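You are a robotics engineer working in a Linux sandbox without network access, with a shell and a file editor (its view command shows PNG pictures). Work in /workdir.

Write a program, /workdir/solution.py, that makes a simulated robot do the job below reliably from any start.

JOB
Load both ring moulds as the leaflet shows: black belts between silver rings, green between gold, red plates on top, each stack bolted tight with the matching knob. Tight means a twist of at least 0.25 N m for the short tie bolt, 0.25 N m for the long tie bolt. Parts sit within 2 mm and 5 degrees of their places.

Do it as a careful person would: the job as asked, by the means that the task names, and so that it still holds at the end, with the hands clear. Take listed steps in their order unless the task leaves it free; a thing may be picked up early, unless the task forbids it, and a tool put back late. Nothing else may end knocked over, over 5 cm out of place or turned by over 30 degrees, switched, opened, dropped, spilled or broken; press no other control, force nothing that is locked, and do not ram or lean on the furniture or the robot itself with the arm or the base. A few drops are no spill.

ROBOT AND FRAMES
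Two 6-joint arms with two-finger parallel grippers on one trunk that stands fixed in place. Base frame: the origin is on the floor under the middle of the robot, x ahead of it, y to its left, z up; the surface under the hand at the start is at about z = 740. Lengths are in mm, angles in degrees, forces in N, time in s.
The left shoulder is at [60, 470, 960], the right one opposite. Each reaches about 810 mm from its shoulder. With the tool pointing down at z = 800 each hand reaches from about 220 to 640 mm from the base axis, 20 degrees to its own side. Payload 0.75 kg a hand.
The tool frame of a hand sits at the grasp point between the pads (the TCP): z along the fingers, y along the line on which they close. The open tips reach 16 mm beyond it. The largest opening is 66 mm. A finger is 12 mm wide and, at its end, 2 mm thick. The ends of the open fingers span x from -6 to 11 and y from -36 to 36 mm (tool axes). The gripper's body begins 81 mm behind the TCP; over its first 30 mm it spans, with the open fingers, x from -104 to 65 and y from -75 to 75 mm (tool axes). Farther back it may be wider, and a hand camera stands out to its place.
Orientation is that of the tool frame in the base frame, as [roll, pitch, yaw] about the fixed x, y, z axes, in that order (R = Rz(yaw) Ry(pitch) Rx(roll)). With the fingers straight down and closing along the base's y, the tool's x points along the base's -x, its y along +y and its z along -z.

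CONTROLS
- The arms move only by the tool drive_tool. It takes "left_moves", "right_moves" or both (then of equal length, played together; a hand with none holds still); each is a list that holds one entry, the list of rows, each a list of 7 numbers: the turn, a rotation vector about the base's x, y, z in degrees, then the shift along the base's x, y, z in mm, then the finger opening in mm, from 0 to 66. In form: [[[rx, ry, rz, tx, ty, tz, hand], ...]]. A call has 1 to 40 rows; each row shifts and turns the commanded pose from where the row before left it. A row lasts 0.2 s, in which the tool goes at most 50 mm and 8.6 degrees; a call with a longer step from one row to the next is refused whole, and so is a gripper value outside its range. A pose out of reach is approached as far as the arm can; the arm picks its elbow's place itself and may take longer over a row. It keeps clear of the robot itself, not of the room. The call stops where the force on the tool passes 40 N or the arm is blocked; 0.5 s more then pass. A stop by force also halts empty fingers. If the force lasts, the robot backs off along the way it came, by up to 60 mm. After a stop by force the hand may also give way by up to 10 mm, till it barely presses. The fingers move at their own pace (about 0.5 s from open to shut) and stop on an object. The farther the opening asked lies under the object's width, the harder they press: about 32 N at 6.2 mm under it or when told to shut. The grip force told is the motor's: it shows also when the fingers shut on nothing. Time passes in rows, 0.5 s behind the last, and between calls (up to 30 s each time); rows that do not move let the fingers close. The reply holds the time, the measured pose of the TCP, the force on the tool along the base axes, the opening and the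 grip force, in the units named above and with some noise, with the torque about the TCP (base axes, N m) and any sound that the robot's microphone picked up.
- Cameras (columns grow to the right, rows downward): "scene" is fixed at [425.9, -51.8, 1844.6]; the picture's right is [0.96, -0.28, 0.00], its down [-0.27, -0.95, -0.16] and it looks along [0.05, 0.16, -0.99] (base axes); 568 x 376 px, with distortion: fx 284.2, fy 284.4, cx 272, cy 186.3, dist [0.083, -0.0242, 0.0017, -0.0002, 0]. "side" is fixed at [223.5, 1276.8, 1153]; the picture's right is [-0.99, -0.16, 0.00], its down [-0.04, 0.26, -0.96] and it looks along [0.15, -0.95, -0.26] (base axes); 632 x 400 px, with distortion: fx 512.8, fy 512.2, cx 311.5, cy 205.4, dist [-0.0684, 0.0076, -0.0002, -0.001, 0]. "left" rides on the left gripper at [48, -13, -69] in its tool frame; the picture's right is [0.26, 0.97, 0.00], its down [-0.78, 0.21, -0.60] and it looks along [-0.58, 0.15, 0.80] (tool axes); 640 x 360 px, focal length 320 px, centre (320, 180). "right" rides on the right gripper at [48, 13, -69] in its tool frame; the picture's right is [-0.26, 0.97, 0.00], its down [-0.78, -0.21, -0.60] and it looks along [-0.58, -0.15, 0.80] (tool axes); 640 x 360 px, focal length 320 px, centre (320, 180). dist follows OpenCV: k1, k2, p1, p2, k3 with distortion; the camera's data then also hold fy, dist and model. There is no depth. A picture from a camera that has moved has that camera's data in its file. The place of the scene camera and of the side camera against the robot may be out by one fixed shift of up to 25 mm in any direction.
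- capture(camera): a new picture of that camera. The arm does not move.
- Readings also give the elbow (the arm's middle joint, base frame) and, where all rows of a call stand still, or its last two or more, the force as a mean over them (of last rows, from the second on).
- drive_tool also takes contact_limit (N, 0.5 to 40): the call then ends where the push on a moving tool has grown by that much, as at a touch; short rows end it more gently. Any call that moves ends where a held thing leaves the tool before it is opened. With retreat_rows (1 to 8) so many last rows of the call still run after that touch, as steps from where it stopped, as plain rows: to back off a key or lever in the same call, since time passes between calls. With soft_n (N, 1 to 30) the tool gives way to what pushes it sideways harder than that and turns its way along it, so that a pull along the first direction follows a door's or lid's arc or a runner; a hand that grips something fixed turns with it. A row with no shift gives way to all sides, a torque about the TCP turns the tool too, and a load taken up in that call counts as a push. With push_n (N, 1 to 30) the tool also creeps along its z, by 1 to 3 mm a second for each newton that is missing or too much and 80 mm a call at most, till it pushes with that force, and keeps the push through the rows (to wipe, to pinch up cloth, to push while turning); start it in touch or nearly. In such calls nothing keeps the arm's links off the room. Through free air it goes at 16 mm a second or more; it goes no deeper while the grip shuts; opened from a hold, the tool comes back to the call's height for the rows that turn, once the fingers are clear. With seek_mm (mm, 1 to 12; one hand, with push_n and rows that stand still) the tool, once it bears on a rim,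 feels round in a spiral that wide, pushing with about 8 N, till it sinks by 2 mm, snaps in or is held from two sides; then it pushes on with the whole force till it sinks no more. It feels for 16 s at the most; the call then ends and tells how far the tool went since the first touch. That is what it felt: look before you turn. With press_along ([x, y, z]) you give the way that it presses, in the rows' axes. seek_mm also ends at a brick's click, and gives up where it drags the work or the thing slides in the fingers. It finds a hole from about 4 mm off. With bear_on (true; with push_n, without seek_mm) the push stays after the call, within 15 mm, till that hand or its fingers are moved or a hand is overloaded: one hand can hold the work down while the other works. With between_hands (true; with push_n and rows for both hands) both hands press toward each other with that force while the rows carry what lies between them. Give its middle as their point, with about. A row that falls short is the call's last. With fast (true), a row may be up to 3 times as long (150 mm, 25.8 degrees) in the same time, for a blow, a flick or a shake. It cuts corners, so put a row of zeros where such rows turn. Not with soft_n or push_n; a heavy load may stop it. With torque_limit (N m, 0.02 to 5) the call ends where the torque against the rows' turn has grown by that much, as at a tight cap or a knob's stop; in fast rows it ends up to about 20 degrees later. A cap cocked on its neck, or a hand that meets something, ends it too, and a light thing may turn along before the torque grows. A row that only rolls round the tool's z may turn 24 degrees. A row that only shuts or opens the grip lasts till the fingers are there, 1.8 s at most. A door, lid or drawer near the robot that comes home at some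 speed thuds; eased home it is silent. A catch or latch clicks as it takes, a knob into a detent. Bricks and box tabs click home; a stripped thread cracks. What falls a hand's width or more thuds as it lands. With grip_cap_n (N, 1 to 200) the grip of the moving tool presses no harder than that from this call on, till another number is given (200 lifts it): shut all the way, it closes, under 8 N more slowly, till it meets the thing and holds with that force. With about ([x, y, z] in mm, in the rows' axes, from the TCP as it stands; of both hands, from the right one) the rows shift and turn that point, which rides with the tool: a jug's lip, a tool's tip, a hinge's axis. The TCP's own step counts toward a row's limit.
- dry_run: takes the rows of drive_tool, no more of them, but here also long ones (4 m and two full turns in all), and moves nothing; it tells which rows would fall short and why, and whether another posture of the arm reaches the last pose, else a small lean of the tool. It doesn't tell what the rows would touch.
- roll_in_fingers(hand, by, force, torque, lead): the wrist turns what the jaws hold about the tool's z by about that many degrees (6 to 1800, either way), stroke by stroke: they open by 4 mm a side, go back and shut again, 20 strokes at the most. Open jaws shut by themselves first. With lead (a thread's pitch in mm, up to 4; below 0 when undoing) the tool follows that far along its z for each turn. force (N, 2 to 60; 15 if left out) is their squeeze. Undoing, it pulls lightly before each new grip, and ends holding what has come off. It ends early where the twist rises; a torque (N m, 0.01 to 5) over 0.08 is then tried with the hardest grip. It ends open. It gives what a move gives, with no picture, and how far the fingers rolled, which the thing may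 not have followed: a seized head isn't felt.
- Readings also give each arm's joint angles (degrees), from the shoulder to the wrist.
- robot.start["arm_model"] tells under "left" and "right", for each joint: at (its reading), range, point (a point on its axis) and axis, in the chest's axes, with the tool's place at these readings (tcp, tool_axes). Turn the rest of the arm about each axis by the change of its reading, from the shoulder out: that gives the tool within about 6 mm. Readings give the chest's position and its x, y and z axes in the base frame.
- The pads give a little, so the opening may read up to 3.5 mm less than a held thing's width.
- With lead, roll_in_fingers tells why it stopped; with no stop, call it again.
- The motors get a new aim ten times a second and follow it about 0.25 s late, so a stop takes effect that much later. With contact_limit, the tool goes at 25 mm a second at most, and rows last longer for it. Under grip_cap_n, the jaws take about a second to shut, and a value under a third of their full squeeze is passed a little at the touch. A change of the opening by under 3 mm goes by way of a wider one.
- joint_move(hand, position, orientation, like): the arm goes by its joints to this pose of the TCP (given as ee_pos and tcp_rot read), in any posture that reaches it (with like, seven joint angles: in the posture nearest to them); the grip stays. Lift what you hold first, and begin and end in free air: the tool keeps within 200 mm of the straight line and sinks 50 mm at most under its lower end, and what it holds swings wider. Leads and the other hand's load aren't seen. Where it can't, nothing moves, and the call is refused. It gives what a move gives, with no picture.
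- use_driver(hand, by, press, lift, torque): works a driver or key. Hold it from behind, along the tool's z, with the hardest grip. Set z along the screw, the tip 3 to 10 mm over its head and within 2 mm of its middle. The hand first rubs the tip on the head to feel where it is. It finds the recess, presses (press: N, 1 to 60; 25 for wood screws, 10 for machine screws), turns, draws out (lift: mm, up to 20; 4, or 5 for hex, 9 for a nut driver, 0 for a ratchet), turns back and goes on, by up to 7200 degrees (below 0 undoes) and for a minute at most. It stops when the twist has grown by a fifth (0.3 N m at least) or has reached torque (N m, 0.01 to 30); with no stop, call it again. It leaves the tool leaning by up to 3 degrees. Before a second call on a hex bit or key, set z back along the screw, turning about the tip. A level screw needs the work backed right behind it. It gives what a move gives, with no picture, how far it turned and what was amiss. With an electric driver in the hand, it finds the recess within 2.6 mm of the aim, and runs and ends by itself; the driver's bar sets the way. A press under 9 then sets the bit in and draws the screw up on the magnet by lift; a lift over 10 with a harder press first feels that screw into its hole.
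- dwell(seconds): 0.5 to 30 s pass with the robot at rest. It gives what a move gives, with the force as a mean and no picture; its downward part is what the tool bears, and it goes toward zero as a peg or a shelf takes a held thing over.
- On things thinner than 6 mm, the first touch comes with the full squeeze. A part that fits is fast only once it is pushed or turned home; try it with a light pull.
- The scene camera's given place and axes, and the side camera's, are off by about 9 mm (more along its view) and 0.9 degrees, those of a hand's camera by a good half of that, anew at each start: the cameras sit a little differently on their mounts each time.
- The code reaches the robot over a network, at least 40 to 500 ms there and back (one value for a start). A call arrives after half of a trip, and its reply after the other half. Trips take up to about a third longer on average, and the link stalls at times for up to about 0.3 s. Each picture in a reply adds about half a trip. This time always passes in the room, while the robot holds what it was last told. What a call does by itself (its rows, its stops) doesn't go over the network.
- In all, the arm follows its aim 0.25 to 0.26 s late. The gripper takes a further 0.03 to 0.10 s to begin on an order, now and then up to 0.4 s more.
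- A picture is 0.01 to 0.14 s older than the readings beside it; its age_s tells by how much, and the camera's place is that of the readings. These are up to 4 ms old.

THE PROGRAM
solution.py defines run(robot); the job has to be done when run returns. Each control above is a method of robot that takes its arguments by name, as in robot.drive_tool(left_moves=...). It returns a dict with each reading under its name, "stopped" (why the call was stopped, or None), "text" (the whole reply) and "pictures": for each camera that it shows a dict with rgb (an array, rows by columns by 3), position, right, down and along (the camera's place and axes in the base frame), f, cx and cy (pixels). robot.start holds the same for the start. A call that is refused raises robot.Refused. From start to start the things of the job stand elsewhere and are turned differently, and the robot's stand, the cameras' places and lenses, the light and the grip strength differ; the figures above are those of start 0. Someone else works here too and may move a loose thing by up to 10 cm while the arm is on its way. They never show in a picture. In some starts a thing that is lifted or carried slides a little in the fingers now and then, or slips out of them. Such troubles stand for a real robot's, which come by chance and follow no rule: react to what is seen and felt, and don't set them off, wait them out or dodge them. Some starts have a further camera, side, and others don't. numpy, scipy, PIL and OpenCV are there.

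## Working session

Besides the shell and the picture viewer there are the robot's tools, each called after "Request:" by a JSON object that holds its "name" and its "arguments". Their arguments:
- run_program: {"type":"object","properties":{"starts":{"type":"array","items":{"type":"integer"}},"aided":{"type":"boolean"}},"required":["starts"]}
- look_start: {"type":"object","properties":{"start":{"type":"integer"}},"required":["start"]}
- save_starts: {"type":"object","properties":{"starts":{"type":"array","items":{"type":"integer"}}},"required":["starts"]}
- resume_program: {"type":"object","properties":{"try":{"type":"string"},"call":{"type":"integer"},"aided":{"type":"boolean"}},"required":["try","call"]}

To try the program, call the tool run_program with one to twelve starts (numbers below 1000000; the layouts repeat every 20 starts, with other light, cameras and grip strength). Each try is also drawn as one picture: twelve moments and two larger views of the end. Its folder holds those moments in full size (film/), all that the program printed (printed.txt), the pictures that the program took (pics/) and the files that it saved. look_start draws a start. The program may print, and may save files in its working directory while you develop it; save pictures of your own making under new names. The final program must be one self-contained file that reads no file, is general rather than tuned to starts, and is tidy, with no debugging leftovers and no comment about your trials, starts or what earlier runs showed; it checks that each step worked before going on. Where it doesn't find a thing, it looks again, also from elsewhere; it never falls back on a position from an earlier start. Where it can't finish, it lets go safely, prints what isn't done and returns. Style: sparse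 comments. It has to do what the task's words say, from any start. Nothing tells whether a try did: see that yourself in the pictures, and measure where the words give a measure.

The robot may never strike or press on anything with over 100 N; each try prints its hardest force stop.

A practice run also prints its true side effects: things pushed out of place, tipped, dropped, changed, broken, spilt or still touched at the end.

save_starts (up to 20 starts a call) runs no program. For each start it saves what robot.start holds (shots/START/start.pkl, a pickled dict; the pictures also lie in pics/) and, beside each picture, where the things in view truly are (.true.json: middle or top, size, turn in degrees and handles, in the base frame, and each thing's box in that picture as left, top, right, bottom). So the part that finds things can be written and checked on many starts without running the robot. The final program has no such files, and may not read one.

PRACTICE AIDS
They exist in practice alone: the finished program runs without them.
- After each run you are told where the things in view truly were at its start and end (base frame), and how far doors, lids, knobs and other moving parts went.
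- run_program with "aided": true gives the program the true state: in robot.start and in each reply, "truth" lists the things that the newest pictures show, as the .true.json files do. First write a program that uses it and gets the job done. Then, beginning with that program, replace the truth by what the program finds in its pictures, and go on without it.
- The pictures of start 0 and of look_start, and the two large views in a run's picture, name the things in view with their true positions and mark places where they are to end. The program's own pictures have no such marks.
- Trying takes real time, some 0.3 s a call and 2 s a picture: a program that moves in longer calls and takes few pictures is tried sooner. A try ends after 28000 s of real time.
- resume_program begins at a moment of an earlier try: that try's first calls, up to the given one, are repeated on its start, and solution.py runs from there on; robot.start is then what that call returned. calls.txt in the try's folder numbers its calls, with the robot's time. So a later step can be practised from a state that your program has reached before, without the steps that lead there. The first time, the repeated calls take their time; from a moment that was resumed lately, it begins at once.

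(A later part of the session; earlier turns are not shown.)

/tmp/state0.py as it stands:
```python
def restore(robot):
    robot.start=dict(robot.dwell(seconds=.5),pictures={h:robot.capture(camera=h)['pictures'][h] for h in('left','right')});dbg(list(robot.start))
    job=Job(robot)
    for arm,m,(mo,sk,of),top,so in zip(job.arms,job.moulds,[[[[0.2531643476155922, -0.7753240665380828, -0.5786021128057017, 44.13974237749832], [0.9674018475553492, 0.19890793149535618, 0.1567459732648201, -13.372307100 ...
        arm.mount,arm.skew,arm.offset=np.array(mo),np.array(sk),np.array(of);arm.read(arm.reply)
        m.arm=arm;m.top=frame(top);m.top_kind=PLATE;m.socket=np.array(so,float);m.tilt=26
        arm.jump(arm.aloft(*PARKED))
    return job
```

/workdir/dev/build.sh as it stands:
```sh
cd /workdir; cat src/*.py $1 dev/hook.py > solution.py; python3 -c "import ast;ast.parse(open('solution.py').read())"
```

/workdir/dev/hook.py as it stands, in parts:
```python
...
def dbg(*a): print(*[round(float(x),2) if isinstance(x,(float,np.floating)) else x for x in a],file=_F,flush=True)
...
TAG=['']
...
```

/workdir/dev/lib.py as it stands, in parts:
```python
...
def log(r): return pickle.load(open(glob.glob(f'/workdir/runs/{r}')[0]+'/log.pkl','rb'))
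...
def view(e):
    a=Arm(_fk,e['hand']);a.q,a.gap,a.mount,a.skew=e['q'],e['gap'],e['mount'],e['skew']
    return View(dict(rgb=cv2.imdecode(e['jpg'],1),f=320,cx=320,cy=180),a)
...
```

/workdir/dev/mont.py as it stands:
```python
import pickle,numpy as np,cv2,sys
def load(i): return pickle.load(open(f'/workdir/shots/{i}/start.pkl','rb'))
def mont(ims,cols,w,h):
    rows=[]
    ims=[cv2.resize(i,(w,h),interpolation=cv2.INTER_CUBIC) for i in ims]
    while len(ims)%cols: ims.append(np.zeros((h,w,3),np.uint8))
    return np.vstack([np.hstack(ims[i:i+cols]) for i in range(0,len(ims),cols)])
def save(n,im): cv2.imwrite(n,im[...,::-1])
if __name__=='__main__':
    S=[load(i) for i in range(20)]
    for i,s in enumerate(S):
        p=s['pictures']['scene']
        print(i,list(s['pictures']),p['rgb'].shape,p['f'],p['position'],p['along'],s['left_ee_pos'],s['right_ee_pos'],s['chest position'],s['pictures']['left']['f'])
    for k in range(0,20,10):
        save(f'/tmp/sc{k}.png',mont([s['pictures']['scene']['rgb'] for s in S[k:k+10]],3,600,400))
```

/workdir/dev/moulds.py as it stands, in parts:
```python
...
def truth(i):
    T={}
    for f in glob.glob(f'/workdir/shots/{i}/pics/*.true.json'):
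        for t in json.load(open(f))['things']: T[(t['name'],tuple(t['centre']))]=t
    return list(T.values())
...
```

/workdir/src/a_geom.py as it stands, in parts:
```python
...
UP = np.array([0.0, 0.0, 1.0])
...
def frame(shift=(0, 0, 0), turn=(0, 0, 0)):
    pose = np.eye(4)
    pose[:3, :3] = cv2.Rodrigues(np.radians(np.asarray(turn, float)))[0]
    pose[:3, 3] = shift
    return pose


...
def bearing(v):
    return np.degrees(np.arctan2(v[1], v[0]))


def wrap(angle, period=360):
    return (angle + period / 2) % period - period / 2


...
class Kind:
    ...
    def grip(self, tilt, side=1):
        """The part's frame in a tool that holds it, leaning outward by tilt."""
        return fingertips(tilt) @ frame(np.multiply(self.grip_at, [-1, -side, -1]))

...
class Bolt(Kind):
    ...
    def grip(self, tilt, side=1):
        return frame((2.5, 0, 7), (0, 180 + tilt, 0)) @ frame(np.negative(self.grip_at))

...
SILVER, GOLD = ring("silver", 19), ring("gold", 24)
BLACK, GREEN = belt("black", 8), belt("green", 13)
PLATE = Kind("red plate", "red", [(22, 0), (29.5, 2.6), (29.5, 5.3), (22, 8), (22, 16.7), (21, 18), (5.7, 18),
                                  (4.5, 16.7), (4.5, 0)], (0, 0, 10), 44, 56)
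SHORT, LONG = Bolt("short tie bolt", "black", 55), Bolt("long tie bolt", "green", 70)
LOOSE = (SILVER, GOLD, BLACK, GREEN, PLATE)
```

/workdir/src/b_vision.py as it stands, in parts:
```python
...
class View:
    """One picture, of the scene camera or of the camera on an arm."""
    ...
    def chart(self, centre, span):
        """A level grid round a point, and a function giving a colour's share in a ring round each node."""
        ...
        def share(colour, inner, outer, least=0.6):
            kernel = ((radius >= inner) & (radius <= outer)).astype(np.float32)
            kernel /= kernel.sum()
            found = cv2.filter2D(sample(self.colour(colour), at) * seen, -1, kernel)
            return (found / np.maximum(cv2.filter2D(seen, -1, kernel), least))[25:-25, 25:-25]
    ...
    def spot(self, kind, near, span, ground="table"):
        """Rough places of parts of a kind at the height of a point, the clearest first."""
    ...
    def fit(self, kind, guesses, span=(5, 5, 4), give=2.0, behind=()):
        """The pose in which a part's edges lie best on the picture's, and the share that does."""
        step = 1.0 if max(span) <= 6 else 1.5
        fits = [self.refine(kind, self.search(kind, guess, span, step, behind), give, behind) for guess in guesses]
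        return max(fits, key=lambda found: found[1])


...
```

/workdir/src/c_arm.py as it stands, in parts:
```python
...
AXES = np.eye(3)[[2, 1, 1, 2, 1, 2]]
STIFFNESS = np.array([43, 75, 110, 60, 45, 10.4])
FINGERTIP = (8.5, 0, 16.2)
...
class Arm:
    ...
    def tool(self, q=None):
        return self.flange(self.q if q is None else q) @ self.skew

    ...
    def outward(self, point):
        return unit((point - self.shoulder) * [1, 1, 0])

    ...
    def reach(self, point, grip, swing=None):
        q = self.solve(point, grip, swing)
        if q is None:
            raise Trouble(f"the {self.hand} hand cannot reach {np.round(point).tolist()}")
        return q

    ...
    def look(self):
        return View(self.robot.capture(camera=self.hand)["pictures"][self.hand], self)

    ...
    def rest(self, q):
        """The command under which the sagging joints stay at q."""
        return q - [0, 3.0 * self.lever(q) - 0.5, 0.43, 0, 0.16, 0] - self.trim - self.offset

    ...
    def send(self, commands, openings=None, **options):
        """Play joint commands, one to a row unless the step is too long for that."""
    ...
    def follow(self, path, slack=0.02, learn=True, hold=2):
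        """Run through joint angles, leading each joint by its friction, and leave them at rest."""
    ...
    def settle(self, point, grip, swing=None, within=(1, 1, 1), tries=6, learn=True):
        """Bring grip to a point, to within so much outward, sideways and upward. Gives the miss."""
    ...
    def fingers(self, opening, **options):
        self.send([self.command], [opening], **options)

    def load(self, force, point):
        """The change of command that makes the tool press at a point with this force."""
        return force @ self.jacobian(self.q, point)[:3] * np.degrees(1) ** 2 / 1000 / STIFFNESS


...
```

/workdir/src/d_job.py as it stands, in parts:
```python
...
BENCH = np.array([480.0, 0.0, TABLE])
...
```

View /tmp/a.png

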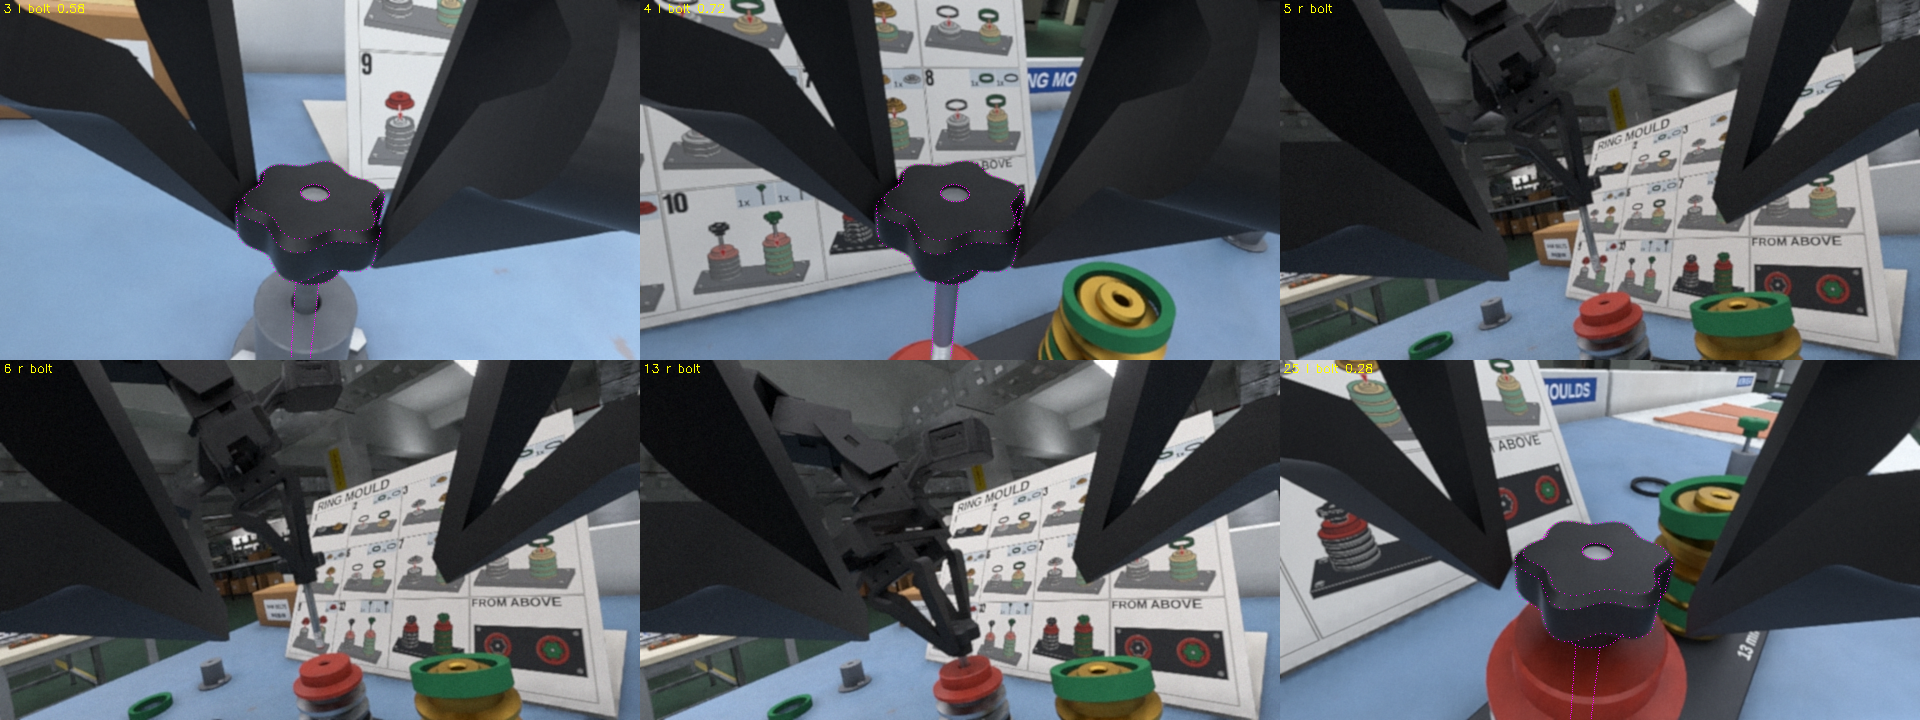

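```bash
cd /workdir
tail -2 runs/019_start0/calls.txt; cat /tmp/state0.py | sed 's/        arm.jump(arm.aloft(\*PARKED))/        arm.jump(raised(arm.q,40))/' > /tmp/e3.py && cat >> /tmp/e3.py <<'E'
SLEEVE=Kind('s','',[(0,-90),(18,-90),(18,0),(0,0)],0,0,0)
def run(robot):
    job=restore(robot);m=job.moulds[0];arm=m.arm;kind=SHORT;TAG[0]='bolt'
    seat=m.top[:3,3]+UP*18;grip=kind.grip(22);arm.opening=54
    p=seat+[0,-1,1.5];out=bearing(arm.outward(p));B=[(SLEEVE,frame(seat))]
    arm.settle(p,grip,-30)
    sw=lambda:wrap(bearing((arm.tool()@grip)[:3,0])-out)
    for i in range(14):
        pose,s=arm.look().fit(kind,[frame(p,UP*(out+sw()+a)) for a in(0,8)],(3,3,3),behind=B)
        p=pose[:3,3];swing=wrap(bearing(pose[:3,0])-out-10,60)+10
        dbg('knob',p-seat,swing)
        arm.follow([arm.reach(p,grip,a) for a in np.linspace(sw(),swing,9)],learn=False)
        arm.fingers(0)
        if (p-seat)[2]>.7:
          arm.send([arm.rest(arm.reach(p,grip,a)) for a in np.linspace(swing,-30,12)])
        else:
          for a in np.arange(swing,-36,-4):
            q=arm.reach(p,grip,a);arm.send([arm.rest(q)]*2)
            if arm.reply['left_moment'][2]>.1 or a<-30:
              k,_=arm.look().fit(kind,[arm.tool()@grip],(2,2,2),behind=B)
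              dbg(' cmd',a,'is',sw(),'knob',wrap(bearing(k[:3,0])-out),'gap',arm.gap,'lag',arm.q-q,arm.reply['left_moment'],arm.reply['left_wrist_force'],[l for l in arm.reply['text'].split('\n') if not l.startswith(('left','right','chest','clock'))])
            if arm.reply['left_moment'][2]>1.6: return
          if arm.reply['left_moment'][2]>.9: return
        arm.send([arm.rest(arm.q)]*2,[0,54])
E
sh dev/build.sh /tmp/e3.py
```

```text
587 1012.3 s capture
588 1013.6 s drive_tool
```

Request:
{"name": "resume_program", "arguments": {"try": "019_start0", "call": 588, "aided": true}}

```text
start 0: the program ran to its end; ended at 1301 s after 291 calls; force stops 0; side effects: none; picture: runs/020_start0/film.png
truly, at the start (base frame, mm): narrow raw belt middle [371.0, 432.0, 744.0], turned -168.0 degrees; narrow mould ring middle [372.0, -79.0, 749.0], turned -73.0 degrees; narrow raw belt middle [673.0, -210.0, 744.0], turned -69.0 degrees; narrow mould ring middle [509.0, -252.0, 749.0], turned -96.0 degrees; narrow raw belt middle [389.0, 242.0, 744.0], turned -64.0 degrees; narrow mould ring middle [604.0, -126.0, 749.0], turned -89.0 degrees; narrow raw belt middle [396.0, 141.0, 744.0], turned -94.0 degrees; closing plate middle [493.0, 315.0, 749.0], turned -106.0 degrees; wide raw belt middle [576.0, 205.0, 746.0], turned -96.0 degrees; wide mould ring middle [520.0, -349.0, 752.0], turned -69.0 degrees; wide raw belt middle [503.0, 433.0, 746.0], turned -84.0 degrees; wide mould ring middle [376.0, -223.0, 752.0], turned -91.0 degrees; wide raw belt middle [417.0, -326.0, 746.0], turned -72.0 degrees; wide mould ring middle [503.0, -121.0, 752.0], turned -118.0 degrees; wide raw belt middle [584.0, 294.0, 746.0], turned -92.0 degrees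; closing plate middle [386.0, 336.0, 749.0], turned -64.0 degrees
truly, at the end (base frame, mm): narrow raw belt middle [498.0, 273.0, 744.0], turned 146.0 degrees; narrow raw belt middle [672.0, -210.0, 744.0], turned -69.0 degrees; narrow mould ring middle [540.0, 105.0, 803.0], turned -41.0 degrees; narrow mould ring middle [540.0, 105.0, 790.0], turned -39.0 degrees; closing plate middle [540.0, 105.0, 815.0], turned -125.0 degrees; wide mould ring middle [540.0, -6.0, 821.0], turned -40.0 degrees; wide raw belt middle [503.0, 433.0, 746.0], turned -84.0 degrees; wide mould ring middle [539.0, -6.0, 803.0], turned -87.0 degrees; wide raw belt middle [542.0, -5.0, 827.0], turned -140.0 degrees; closing plate middle [386.0, 336.0, 749.0], turned -64.0 degrees; short tie bolt middle [540.0, 105.0, 808.0], turned -180.0 degrees; long tie bolt middle [592.0, -312.0, 787.0], turned -90.0 degrees; leaflet middle [773.0, 137.0, 873.0], turned -94.0 degrees
```

```bash
cd /workdir; d=$(ls -d runs/* | tail -1); echo $d; grep -v '^   v' $d/dbg.txt | tail -n +2 | cut -c1-220
```

```text
runs/020_start0
   settle [527.6  97.6 829.2] miss [-0.7 -0.1  0.2] calls 1
knob [-0.2 -1.3  1.7] 27.75
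knob [ 0.  -1.1  1.4] 28.07
knob [ 0.1 -1.1  1.1] 30.34
knob [-0.  -1.1  0.9] 27.9
knob [ 0.  -0.8  0.5] 28.86
 cmd 24.86 is 25.54 knob 24.49 gap 35.4 lag [ 0.  -0.1  0.1  0.   0.4 -0.6] [0.14, 0.14, 0.11] [1.6, -2.4, 5.5] []
 cmd -31.14 is -30.87 knob -29.61 gap 35.4 lag [-0.1 -0.4  0.6  0.4 -0.4 -0.5] [-0.08, -0.33, 0.06] [-6.4, 3.7, 0.0] []
 cmd -35.14 is -34.7 knob -33.44 gap 35.4 lag [-0.1 -0.4  0.8  0.4 -0.5 -0.6] [-0.09, -0.25, 0.02] [-7.6, 4.0, -0.4] []
knob [-0.1 -1.3  0.5] 26.45
 cmd -33.55 is -33.4 knob -35.57 gap 35.4 lag [-0.  -0.4  0.9  0.2 -0.8 -0.1] [-0.13, -0.28, 0.11] [-5.1, 3.0, -0.2] []
knob [-0.3 -1.2  0.2] 24.28
 cmd -31.72 is -31.54 knob -34.48 gap 35.7 lag [-0.1 -0.4  0.8  0.4 -0.6 -0.3] [-0.11, -0.35, 0.11] [-5.0, 3.0, -0.5] []
 cmd -35.72 is -35.1 knob -37.91 gap 35.7 lag [-0.1 -0.6  1.2  0.3 -1.1 -0.6] [-0.07, -0.19, 0.09] [-5.7, 2.7, 0.5] []
knob [-0.3 -1.3  0.1] 21.84
 cmd -30.16 is -30.25 knob -29.44 gap 35.4 lag [ 0.  -0.4  1.1  0.3 -0.8  0.2] [0.02, -0.33, 0.04] [-5.7, 2.7, -1.9] []
 cmd -34.16 is -33.99 knob -33.13 gap 35.4 lag [-0.  -0.4  1.1  0.5 -0.7 -0.2] [-0.03, -0.33, 0.07] [-7.0, 3.6, -2.0] []
knob [-0.2 -1.3 -0.2] 26.49
 cmd -29.51 is -28.91 knob -30.14 gap 35.4 lag [-0.1 -0.8  1.5  0.1 -1.4 -0.4] [-0.06, -0.11, 0.11] [-4.3, 2.5, 0.2] []
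 cmd -33.51 is -33.38 knob -34.7 gap 35.4 lag [-0.1 -0.6  1.   0.2 -0.8 -0.1] [0.14, -0.02, 0.0] [-0.5, 0.3, -0.5] []
knob [-0.3 -1.2 -0.5] 25.19
 cmd -30.81 is -30.67 knob -33.53 gap 36.0 lag [-0.  -0.6  1.   0.2 -0.9 -0. ] [0.08, -0.01, 0.01] [-1.8, 1.2, -0.2] []
 cmd -34.81 is -34.98 knob -38.01 gap 36.0 lag [-0.  -0.5  0.8  0.1 -0.6  0.3] [-0.08, -0.41, 0.04] [-5.9, 3.4, -0.1] []
knob [-0.5 -1.  -0.6] 22.0
 cmd -26.0 is -25.35 knob -23.79 gap 35.1 lag [ 0.1 -0.7  1.6 -0.1 -1.3 -0.3] [-0.01, -0.17, 0.14] [-2.2, 1.7, 0.1] []
 cmd -30.0 is -28.85 knob -26.96 gap 35.1 lag [ 0.  -0.7  1.6  0.4 -1.2 -1.1] [-0.09, -0.22, 0.15] [-4.0, 1.9, -1.3] []
 cmd -34.0 is -33.02 knob -31.07 gap 35.1 lag [-0.  -0.6  1.2  0.5 -0.8 -1. ] [0.09, -0.11, 0.17] [-3.0, -0.1, 0.2] []
knob [-0.3 -1.1 -1. ] 28.82
 cmd 24.82 is 25.82 knob 25.25 gap 35.4 lag [ 0.   0.1 -0.1  0.1  0.7 -1. ] [0.31, 0.07, 0.24] [1.2, -2.7, 4.4] []
 cmd 20.82 is 22.12 knob 21.55 gap 35.4 lag [-0.1  0.   0.3  0.5  0.2 -1.7] [0.31, 0.08, 0.26] [3.7, -3.8, 3.2] []
 cmd 16.82 is 17.77 knob 17.5 gap 35.4 lag [ 0.1 -0.   0.3 -0.1  0.2 -0.9] [0.09, 0.29, 0.24] [3.1, -4.1, 2.4] []
 cmd 12.82 is 14.28 knob 14.22 gap 35.4 lag [ 0.1 -0.1  0.6  0.2 -0.2 -1.6] [0.29, 0.08, 0.33] [3.5, -2.9, 3.2] []
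 cmd 8.82 is 10.57 knob 10.84 gap 35.4 lag [ 0.1  0.   0.2  0.2  0.2 -1.9] [0.24, 0.02, 0.33] [3.5, -4.3, 1.8] []
 cmd 4.82 is 7.09 knob 7.67 gap 35.4 lag [ 0.  -0.   0.4  0.3 -0.  -2.6] [0.24, 0.13, 0.35] [4.1, -3.7, 1.8] []
 cmd 0.82 is 3.46 knob 4.28 gap 35.4 lag [-0.  -0.   0.4  0.5 -0.1 -3.1] [0.15, 0.16, 0.35] [3.0, -3.8, 0.7] []
 cmd -3.18 is -0.56 knob 2.7 gap 35.4 lag [ 0.  -0.1  0.7  0.3 -0.7 -2.9] [0.15, 0.11, 0.39] [7.3, -4.4, -0.1] []
 cmd -7.18 is -4.42 knob -0.27 gap 35.1 lag [ 0.1 -0.3  1.   0.1 -0.9 -2.9] [-0.22, -0.2, 0.42] [0.8, -0.3, -1.6] []
 cmd -11.18 is -9.91 knob -9.99 gap 35.4 lag [ 0.1 -0.5  1.3  0.2 -0.7 -1.3] [-0.17, -0.22, 0.18] [-3.8, 2.7, -1.4] []
 cmd -19.18 is -17.62 knob -14.54 gap 35.4 lag [ 0.2 -0.8  1.7  0.2 -0.7 -1.5] [-0.03, -0.22, 0.29] [-7.0, 4.8, 0.9] []
 cmd -23.18 is -21.04 knob -16.21 gap 35.4 lag [ 0.1 -0.8  1.7  0.4 -0.6 -2.2] [0.03, -0.28, 0.43] [-10.9, 7.5, -0.2] []
 cmd -27.18 is -24.51 knob -19.22 gap 35.4 lag [ 0.2 -0.7  1.5  0.3 -0.3 -2.7] [0.04, -0.25, 0.47] [-11.7, 7.1, 0.6] []
 cmd -31.18 is -28.25 knob -28.7 gap 35.4 lag [ 0.2 -0.8  1.8  0.2 -0.7 -2.8] [0.03, -0.21, 0.54] [-11.0, 7.9, 0.4] []
 cmd -35.18 is -33.81 knob -36.7 gap 35.1 lag [ 0.4 -0.9  1.9  0.1 -0.4 -1. ] [0.01, -0.1, 0.17] [-12.8, 9.2, 0.3] []
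knob [ 2.1 -6.3 -4.8] 23.23
 cmd 19.23 is 21.23 knob 20.62 gap 35.1 lag [ 0.4 -0.2  0.2  0.1  0.7 -1.9] [0.26, 0.11, 0.33] [-0.3, -0.3, 6.3] []
 cmd 15.23 is 17.0 knob 12.28 gap 35.1 lag [ 0.5 -0.2  0.4  0.3  0.1 -1.8] [0.06, 0.21, 0.23] [2.8, -1.7, 4.3] []
 cmd 11.23 is 13.36 knob 10.89 gap 34.5 lag [ 0.4  0.   0.   0.4  0.3 -2.3] [0.34, 0.11, 0.35] [4.1, -4.5, 2.7] []
 cmd 7.23 is 8.76 knob 4.84 gap 34.5 lag [ 0.4  0.  -0.1  0.   0.4 -1.5] [0.56, 0.1, 0.44] [3.6, -3.1, 4.2] []
 cmd 3.23 is 5.12 knob 5.23 gap 34.5 lag [ 0.3 -0.1  0.4  0.5 -0.1 -2.2] [0.28, 0.01, 0.38] [2.5, -2.2, 2.3] []
 cmd -0.77 is 1.26 knob 0.17 gap 34.5 lag [ 0.3 -0.1  0.3  0.4 -0.1 -2.3] [0.56, -0.09, 0.55] [4.0, -3.3, 0.6] []
 cmd -4.77 is -2.86 knob -3.82 gap 34.5 lag [ 0.3 -0.2  0.5  0.2 -0.3 -2.1] [0.47, -0.06, 0.5] [4.4, -3.4, -0.1] []
 cmd -8.77 is -7.07 knob -7.15 gap 34.5 lag [ 0.1 -0.4  0.8  0.6 -0.7 -2.2] [0.28, -0.52, 0.52] [3.8, -2.8, -0.7] []
 cmd -12.77 is -11.21 knob -15.38 gap 34.8 lag [ 0.2 -0.6  1.3  0.2 -1.4 -1.7] [0.36, -0.4, 0.53] [1.6, -2.8, -2.3] []
 cmd -16.77 is -15.65 knob -17.2 gap 34.5 lag [ 0.1 -0.4  0.9  0.3 -1.1 -1.4] [-0.04, -0.38, 0.33] [-2.2, 0.1, -1.2] []
 cmd -20.77 is -18.76 knob -19.29 gap 34.2 lag [ 0.  -0.5  1.1  0.2 -1.2 -2.2] [0.26, -0.71, 0.68] [-1.3, 0.0, -2.1] []
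 cmd -24.77 is -21.28 knob -20.63 gap 34.2 lag [-0.1 -0.8  1.8  0.3 -2.2 -3.8] [-0.04, -0.36, 0.41] [0.4, -1.0, -3.9] []
 cmd -28.77 is -25.27 knob -21.01 gap 33.9 lag [-0.2 -0.5  1.2  0.4 -1.7 -4. ] [0.38, -0.91, 1.11] [0.7, -4.0, -4.2] []
 cmd -32.77 is -30.5 knob -22.42 gap 33.9 lag [-0.2 -0.6  1.2  0.1 -1.5 -2.5] [-0.26, -0.18, 0.46] [-1.8, -1.0, -3.7] []
knob [-0.2 -0.8 -0.7] 39.39
 cmd 39.39 is 39.35 knob 39.22 gap 36.0 lag [ 0.  -0.4  1.  -0.  -0.5 -0.1] [0.37, 0.22, 0.15] [3.4, -5.2, 2.7] []
 cmd 35.39 is 37.77 knob 39.41 gap 36.0 lag [-0.1 -0.1  0.4  0.5  0.1 -2.8] [0.28, 0.11, 0.4] [4.4, -5.7, 1.6] []
 cmd 31.39 is 32.57 knob 39.34 gap 35.7 lag [ 0.  -0.2  0.7  0.4 -0.5 -1.5] [0.16, 0.06, 0.18] [6.9, -7.3, 1.9] []
 cmd 27.39 is 28.48 knob 31.92 gap 35.4 lag [ 0.2  0.1  0.2  0.1 -0.3 -1.1] [0.25, 0.06, 0.22] [7.7, -7.7, 1.5] []
 cmd 23.39 is 25.51 knob 29.6 gap 35.4 lag [ 0.1 -0.   0.5  0.5 -0.5 -2.5] [0.15, -0.02, 0.37] [4.5, -4.7, -0.2] []
 cmd 19.39 is 22.63 knob 21.45 gap 35.4 lag [ 0.1  0.3 -0.3  0.2  0.1 -3.5] [0.13, 0.09, 0.57] [9.7, -8.1, 0.1] []
 cmd 15.39 is 17.84 knob 18.91 gap 35.4 lag [ 0.1  0.1  0.3  0.2 -0.9 -2.7] [0.01, 0.0, 0.36] [9.5, -8.6, -1.6] []
 cmd 11.39 is 13.12 knob 14.72 gap 35.1 lag [ 0.   0.4 -0.2  0.5 -0.3 -2.1] [0.11, -0.19, 0.3] [8.3, -7.0, 0.3] []
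 cmd 7.39 is 8.53 knob 11.49 gap 35.4 lag [ 0.1  0.1  0.3  0.2 -0.6 -1.3] [0.23, 0.11, 0.22] [9.9, -7.6, -0.1] []
 cmd 3.39 is 5.21 knob 7.86 gap 35.4 lag [ 0.1  0.   0.5  0.1 -0.9 -2. ] [0.05, -0.09, 0.29] [6.1, -6.3, 0.9] []
 cmd -0.61 is 2.07 knob -4.68 gap 35.4 lag [ 0.1  0.   0.5  0.1 -0.7 -2.9] [0.04, -0.17, 0.49] [7.0, -5.2, 0.3] []
 cmd -4.61 is -1.93 knob -0.66 gap 35.7 lag [-0.  -0.1  0.7  0.4 -0.7 -3. ] [-0.1, -0.15, 0.4] [3.0, -2.9, -1.5] []
 cmd -8.61 is -6.59 knob -6.27 gap 36.0 lag [ 0.1 -0.2  0.9  0.2 -0.7 -2.1] [-0.02, -0.2, 0.3] [3.1, -2.3, -0.5] []
 cmd -12.61 is -11.46 knob -16.12 gap 35.7 lag [ 0.  -0.5  1.2  0.3 -0.6 -1.3] [-0.14, -0.15, 0.15] [-4.4, 2.3, -2.4] []
 cmd -16.61 is -15.49 knob -15.6 gap 35.4 lag [ 0.2 -0.7  1.6 -0.1 -0.7 -0.8] [-0.07, -0.21, 0.16] [-7.2, 4.4, -1.5] []
 cmd -20.61 is -18.32 knob -17.72 gap 35.4 lag [ 0.1 -0.9  2.   0.4 -1.1 -2.3] [-0.08, -0.2, 0.34] [-7.8, 6.0, -0.8] []
 cmd -24.61 is -22.28 knob -20.5 gap 35.4 lag [ 0.2 -0.9  2.1  0.2 -0.7 -2.2] [0.0, -0.21, 0.47] [-9.2, 5.5, -0.2] []
 cmd -28.61 is -27.5 knob -22.07 gap 35.1 lag [ 0.2 -1.   2.1  0.4 -0.6 -0.9] [0.04, -0.17, 0.11] [-10.9, 8.1, -0.2] []
 cmd -32.61 is -31.19 knob -29.64 gap 34.5 lag [ 0.3 -1.   2.1  0.6 -0.3 -1.3] [0.06, -0.23, 0.24] [-12.6, 10.2, -0.5] []
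cpu 5.97
```

```bash
cd /workdir/dev && python3 - <<'E'
from lib import *
V=log('020_start0')['views']
print(len(V),[t for t in V[-1]['truth'] if 'bolt' in t['name']] if isinstance(V[-1]['truth'],list) else V[-1]['truth'])
SL=Kind('s','',[(0,-90),(18,-90),(18,0),(0,0)],0,0,0)
p=np.array([527.3,97.5,827.]);B=[(SL,frame(p))];ims=[]
out=[]
for i,e in enumerate(V):
    if i<22: continue
    v=view(e);k,s=v.fit(SHORT,[frame(p,UP*a) for a in range(0,60,10)],(2,2,2),behind=B)
    t=[t['yaw'] for t in e['truth'] or [] if t['name'].startswith('short')]
    out.append(f"{i}:{bearing(((v.camera@inv(e['mount']))@SHORT.grip(22))[:3,0]):.0f}/{bearing(k[:3,0])%60:.1f}({s:.2f}){t or ''}")
print(' '.join(out))
E
```

```text
77 [{'name': 'short tie bolt', 'centre': [540.0, 105.0, 808.0], 'size': [37.0, 37.0, 79.0], 'yaw': -180.0, 'tilt': 0, 'foot_top_z': [769.0, 847.0]}, {'name': 'long tie bolt', 'centre': [592.0, -312.0, 787.0], 'size': [37.0, 37.0, 94.0], 'yaw': -90.0, 'tilt': 0, 'foot_top_z': [740.0, 834.0]}]
22:-74/43.5(0.69)[-76.0] 23:-64/57.7(0.78)[-122.0] 24:-67/54.5(0.81)[-125.0] 25:-72/50.5(0.78)[-129.0] 26:-72/50.3(0.78)[-129.0] 27:-13/46.7(0.68)[-133.0] 28:-16/43.0(0.70)[-137.0] 29:-21/39.0(0.70)[-141.0] 30:-24/35.7(0.67)[-144.0] 31:-28/32.3(0.68)[-147.0] 32:-31/29.1(0.64)[-150.0] 33:-35/25.8(0.65)[-154.0] 34:-39/24.1(0.72)[-156.0] 35:-43/21.1(0.69)[-159.0] 36:-48/20.8(0.71)[-159.0] 37:-56/20.9(0.80)[-159.0] 38:-60/20.7(0.78)[-159.0] 39:-63/20.2(0.74)[-159.0] 40:-67/18.5(0.74)[-161.0] 41:-72/17.7(0.71)[-162.0] 42:-72/18.2(0.68)[-162.0] 43:-17/18.0(0.67)[-162.0] 44:-22/17.5(0.67)[-162.0] 45:-25/16.0(0.69)[-163.0] 46:-30/13.7(0.65)[-166.0] 47:-33/10.8(0.65)[-169.0] 48:-37/7.2(0.67)[-173.0] 49:-41/7.0(0.70)[-173.0] 50:-46/6.4(0.74)[-173.0] 51:-50/6.1(0.76)[-173.0] 52:-54/4.3(0.81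)[-175.0] 53:-57/2.3(0.79)[-177.0] 54:-60/1.0(0.79)[-179.0] 55:-64/0.4(0.74)[-179.0] 56:-69/0.6(0.74)[-179.0] 57:-69/0.9(0.75)[-179.0] 58:1/0.7(0.73)[-179.0] 59:-1/0.9(0.72)[-179.0] 60:-6/0.8(0.69)[-179.0] 61:-10/0.8(0.71)[-179.0] 62:-13/0.8(0.70)[-179.0] 63:-16/0.8(0.68)[-179.0] 64:-21/0.7(0.71)[-179.0] 65:-25/0.5(0.70)[-179.0] 66:-30/0.7(0.69)[-179.0] 67:-33/0.5(0.68)[-179.0] 68:-36/0.7(0.68)[-179.0] 69:-40/59.9(0.60)[-179.0] 70:-45/0.2(0.70)[-180.0] 71:-50/0.1(0.74)[-180.0] 72:-54/0.1(0.75)[-180.0] 73:-57/0.1(0.77)[-180.0] 74:-61/59.9(0.79)[-180.0] 75:-66/60.0(0.77)[-180.0] 76:-70/59.9(0.72)[-180.0]
```

```bash
cd /workdir
sed -i 's/"green", 70)/"green", 70.5)/' src/a_geom.py; sed -i 's/45, 10.4\])/45, 7.5])/' src/c_arm.py
grep -h -B0 "belt.*sc" runs/017_start[49]/dbg.txt | awk '$0!~/ 7[34][0-9]\.[0-9 ]\] d/' | cut -c1-100 | head -30; grep -h "mould\|^cal" runs/017_start[49]/dbg.txt | grep -B1 mould
cat > /tmp/t4.py <<'E'
import sys;sys.path.insert(0,'/workdir/dev')
from lib import *
from moulds import truth
KN={'narrow raw belt':BLACK,'wide raw belt':GREEN,'narrow mould ring':SILVER,'wide mould ring':GOLD,'closing plate':PLATE}
R=[]
for i in range(20):
    v=View(load(i)['pictures']['scene']);T=[(KN[t['name']],np.array(t['centre'])) for t in truth(i) if t['name'] in KN]
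    for k in LOOSE:
        rise=UP*(k.height/2 if k.soft else 7);grid,share=v.chart(BENCH+rise,560);tb=share('table',35,43);own=share(k.colour,20,28,.75);ou=share(k.colour,33,38)
        for p in v.spot(k,BENCH,560):
            m=norm(grid-p-rise,axis=-1)<.1;ok=any(kk is k and norm((c-p)[:2])<45 for kk,c in T)
            R.append((ok,k.colour,i,p[:2].tolist(),round(float(tb[m][0]),2),round(float(own[m][0]),2),round(float(ou[m][0]),2)))
print('false',[r[1:] for r in R if not r[0] and r[3][0]<800])
print('true',sorted([r[1:] for r in R if r[0]],key=lambda r:r[3])[:14])
print('silver',sorted([r[1:] for r in R if r[0] and r[1]=='silver'],key=lambda r:r[4])[:6])
E
python3 /tmp/t4.py
```

```text
--
   v29 black belt [542.6 -45.9 781.6] d [ 1.3 -1.3 -0.9] lean [ 0.4 -0.2] sc 0.79
--
   v30 black belt [541.6 -46.  769.6] d [ 0.1 -0.  -0.1] lean [-0.3  0.5] sc 0.72
--
   v31 black belt [542.1 -46.7 765.8] d [ 0.6 -0.2  0.5] lean [-0.   0.5] sc 0.85
--
--
   v35 green belt [ 544.1 -152.   784.5] d [ 2.   1.1 -1.1] lean [0.5 0.7] sc 0.89
--
   v36 green belt [ 545.2 -151.3  771.5] d [ 0.2  0.3 -0.2] lean [-0.  -0.1] sc 0.8
--
   v37 green belt [ 545.7 -151.2  766.3] d [0.5 0.4 0.4] lean [-0.1 -0. ] sc 0.97
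--
--
   v53 black belt [541.6 -46.8 800.5] d [ 0.3 -0.1 -0.8] lean [-0.6 -0.2] sc 0.88
--
   v54 black belt [541.9 -46.2 783.5] d [ 0.   0.  -0.1] lean [-0.4 -0.2] sc 0.85
--
   v55 black belt [542.4 -46.5 778.3] d [ 0.6 -0.3  0.5] lean [-0.1  0.2] sc 0.79
--
--
   v59 green belt [349.6  -8.8 757. ] d [ 0.5 -0.3 -1.1] lean [-0.  -0.9] sc 0.96
--
--
   v63 green belt [ 545.5 -150.8  808.9] d [2.3 2.  2.7] lean [ 5.3 -2.9] sc 0.88
--
   v64 green belt [ 545.3 -151.5  789.2] d [-0.3 -0.3 -0.2] lean [1.5 1.2] sc 0.78
--
   v65 green belt [ 544.8 -152.   783.9] d [-0.1 -0.3  0.6] lean [-0.2 -0.3] sc 0.85
cal [541.2 -46.4 759.6  -0.   -0.3   0.4   0.   -0.9  -3.1  -1.6  -0.1  -0.9  -0.    0.1  -0. ]
mould [541.2 -46.4 759.6] 36 705.84
--
cal [ 544.7 -151.8  759.8   -0.    -0.5    0.     0.7   -1.4   -0.1   -1.3   -0.2    0.    -0.2    0.3   -0. ]
mould [ 544.7 -151.8  759.8] 24 579.78
--
cal [594.   45.1 759.6  -0.   -0.2  -0.3  -2.3  -2.1   2.1  -1.1  -0.1  -1.1   0.2   0.3   0. ]
mould [594.   45.1 759.6] 32 682.46
--
cal [597.2 -64.8 759.7  -0.   -0.2  -0.2  -2.6  -0.1   0.5  -0.3  -0.1  -0.4  -0.1   0.2   0. ]
mould [597.2 -64.8 759.7] 30 672.89
false [('silver', 1, [736.0, 74.0], 0.51, 0.8, 0.39), ('silver', 1, [692.0, -306.0], 0.51, 0.5, 0.2), ('silver', 2, [764.0, -182.0], 0.49, 0.6, 0.27), ('green', 2, [388.0, -424.0], 0.99, 0.84, 0.02), ('silver', 3, [696.0, -346.0], 0.53, 0.54, 0.19), ('silver', 3, [762.0, 26.0], 0.5, 0.71, 0.36), ('silver', 4, [792.0, -336.0], 0.52, 0.56, 0.22), ('silver', 5, [616.0, -14.0], 0.49, 0.78, 0.3), ('silver', 5, [760.0, -336.0], 0.49, 0.61, 0.22), ('silver', 5, [724.0, 50.0], 0.51, 0.81, 0.46), ('silver', 6, [642.0, 2.0], 0.53, 0.58, 0.22), ('silver', 7, [716.0, -140.0], 0.53, 0.55, 0.21), ('silver', 7, [734.0, 242.0], 0.49, 0.73, 0.39),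 ('silver', 8, [626.0, 38.0], 0.51, 0.75, 0.42), ('silver', 9, [770.0, 256.0], 0.49, 0.81, 0.45), ('silver', 10, [770.0, -164.0], 0.53, 0.59, 0.21), ('silver', 11, [642.0, -336.0], 0.52, 0.61, 0.22), ('silver', 12, [760.0, -300.0], 0.51, 0.6, 0.22), ('silver', 12, [716.0, 96.0], 0.49, 0.71, 0.4), ('silver', 13, [756.0, -300.0], 0.52, 0.6, 0.23), ('silver', 13, [686.0, 82.0], 0.5, 0.76, 0.4), ('silver', 14, [708.0, 292.0], 0.48, 0.78, 0.4), ('silver', 15, [660.0, -278.0], 0.54, 0.59, 0.21), ('silver', 15, [702.0, 96.0], 0.49, 0.7, 0.39), ('silver', 16, [686.0, 156.0], 0.51, 0.76, 0.39), ('silver', 17, [744.0, -188.0], 0.52, 0.65, 0.25), ('silver', 18, [698.0, 318.0], 0.49, 0.74, 0.39), ('silver', 18, [776.0, -46.0], 0.53, 0.53, 0.2), ('silver', 19, [782.0, 230.0], 0.49, 0.77, 0.41)]
true [('green', 10, [490.0, 394.0], 0.47, 0.59, 0.02), ('green', 11, [596.0, 158.0], 0.51, 0.52, 0.0), ('black', 10, [366.0, 374.0], 0.52, 0.83, 0.5), ('gold', 3, [372.0, -350.0], 0.53, 0.55, 0.0), ('gold', 15, [336.0, -314.0], 0.53, 0.49, 0.0), ('black', 5, [476.0, 90.0], 0.54, 0.84, 0.44), ('silver', 2, [382.0, -188.0], 0.61, 0.52, 0.0), ('black', 8, [344.0, 14.0], 0.63, 0.77, 0.37), ('black', 18, [434.0, 426.0], 0.64, 0.85, 0.35), ('gold', 15, [336.0, -140.0], 0.67, 0.61, 0.0), ('green', 8, [404.0, 344.0], 0.68, 0.67, 0.0), ('green', 5, [532.0, 310.0], 0.69, 0.68, 0.01), ('red', 10, [416.0, 278.0], 0.69, 0.86, 0.0), ('green', 15, [430.0, 340.0], 0.69, 0.73, 0.01)]
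silver [('silver', 2, [382.0, -188.0], 0.61, 0.52, 0.0), ('silver', 0, [356.0, -92.0], 0.71, 0.71, 0.01), ('silver', 7, [376.0, -102.0], 0.75, 0.76, 0.0), ('silver', 2, [498.0, -296.0], 1.0, 0.98, 0.01), ('silver', 17, [626.0, -232.0], 1.0, 0.98, 0.01), ('silver', 0, [586.0, -140.0], 1.0, 0.99, 0.02)]
```

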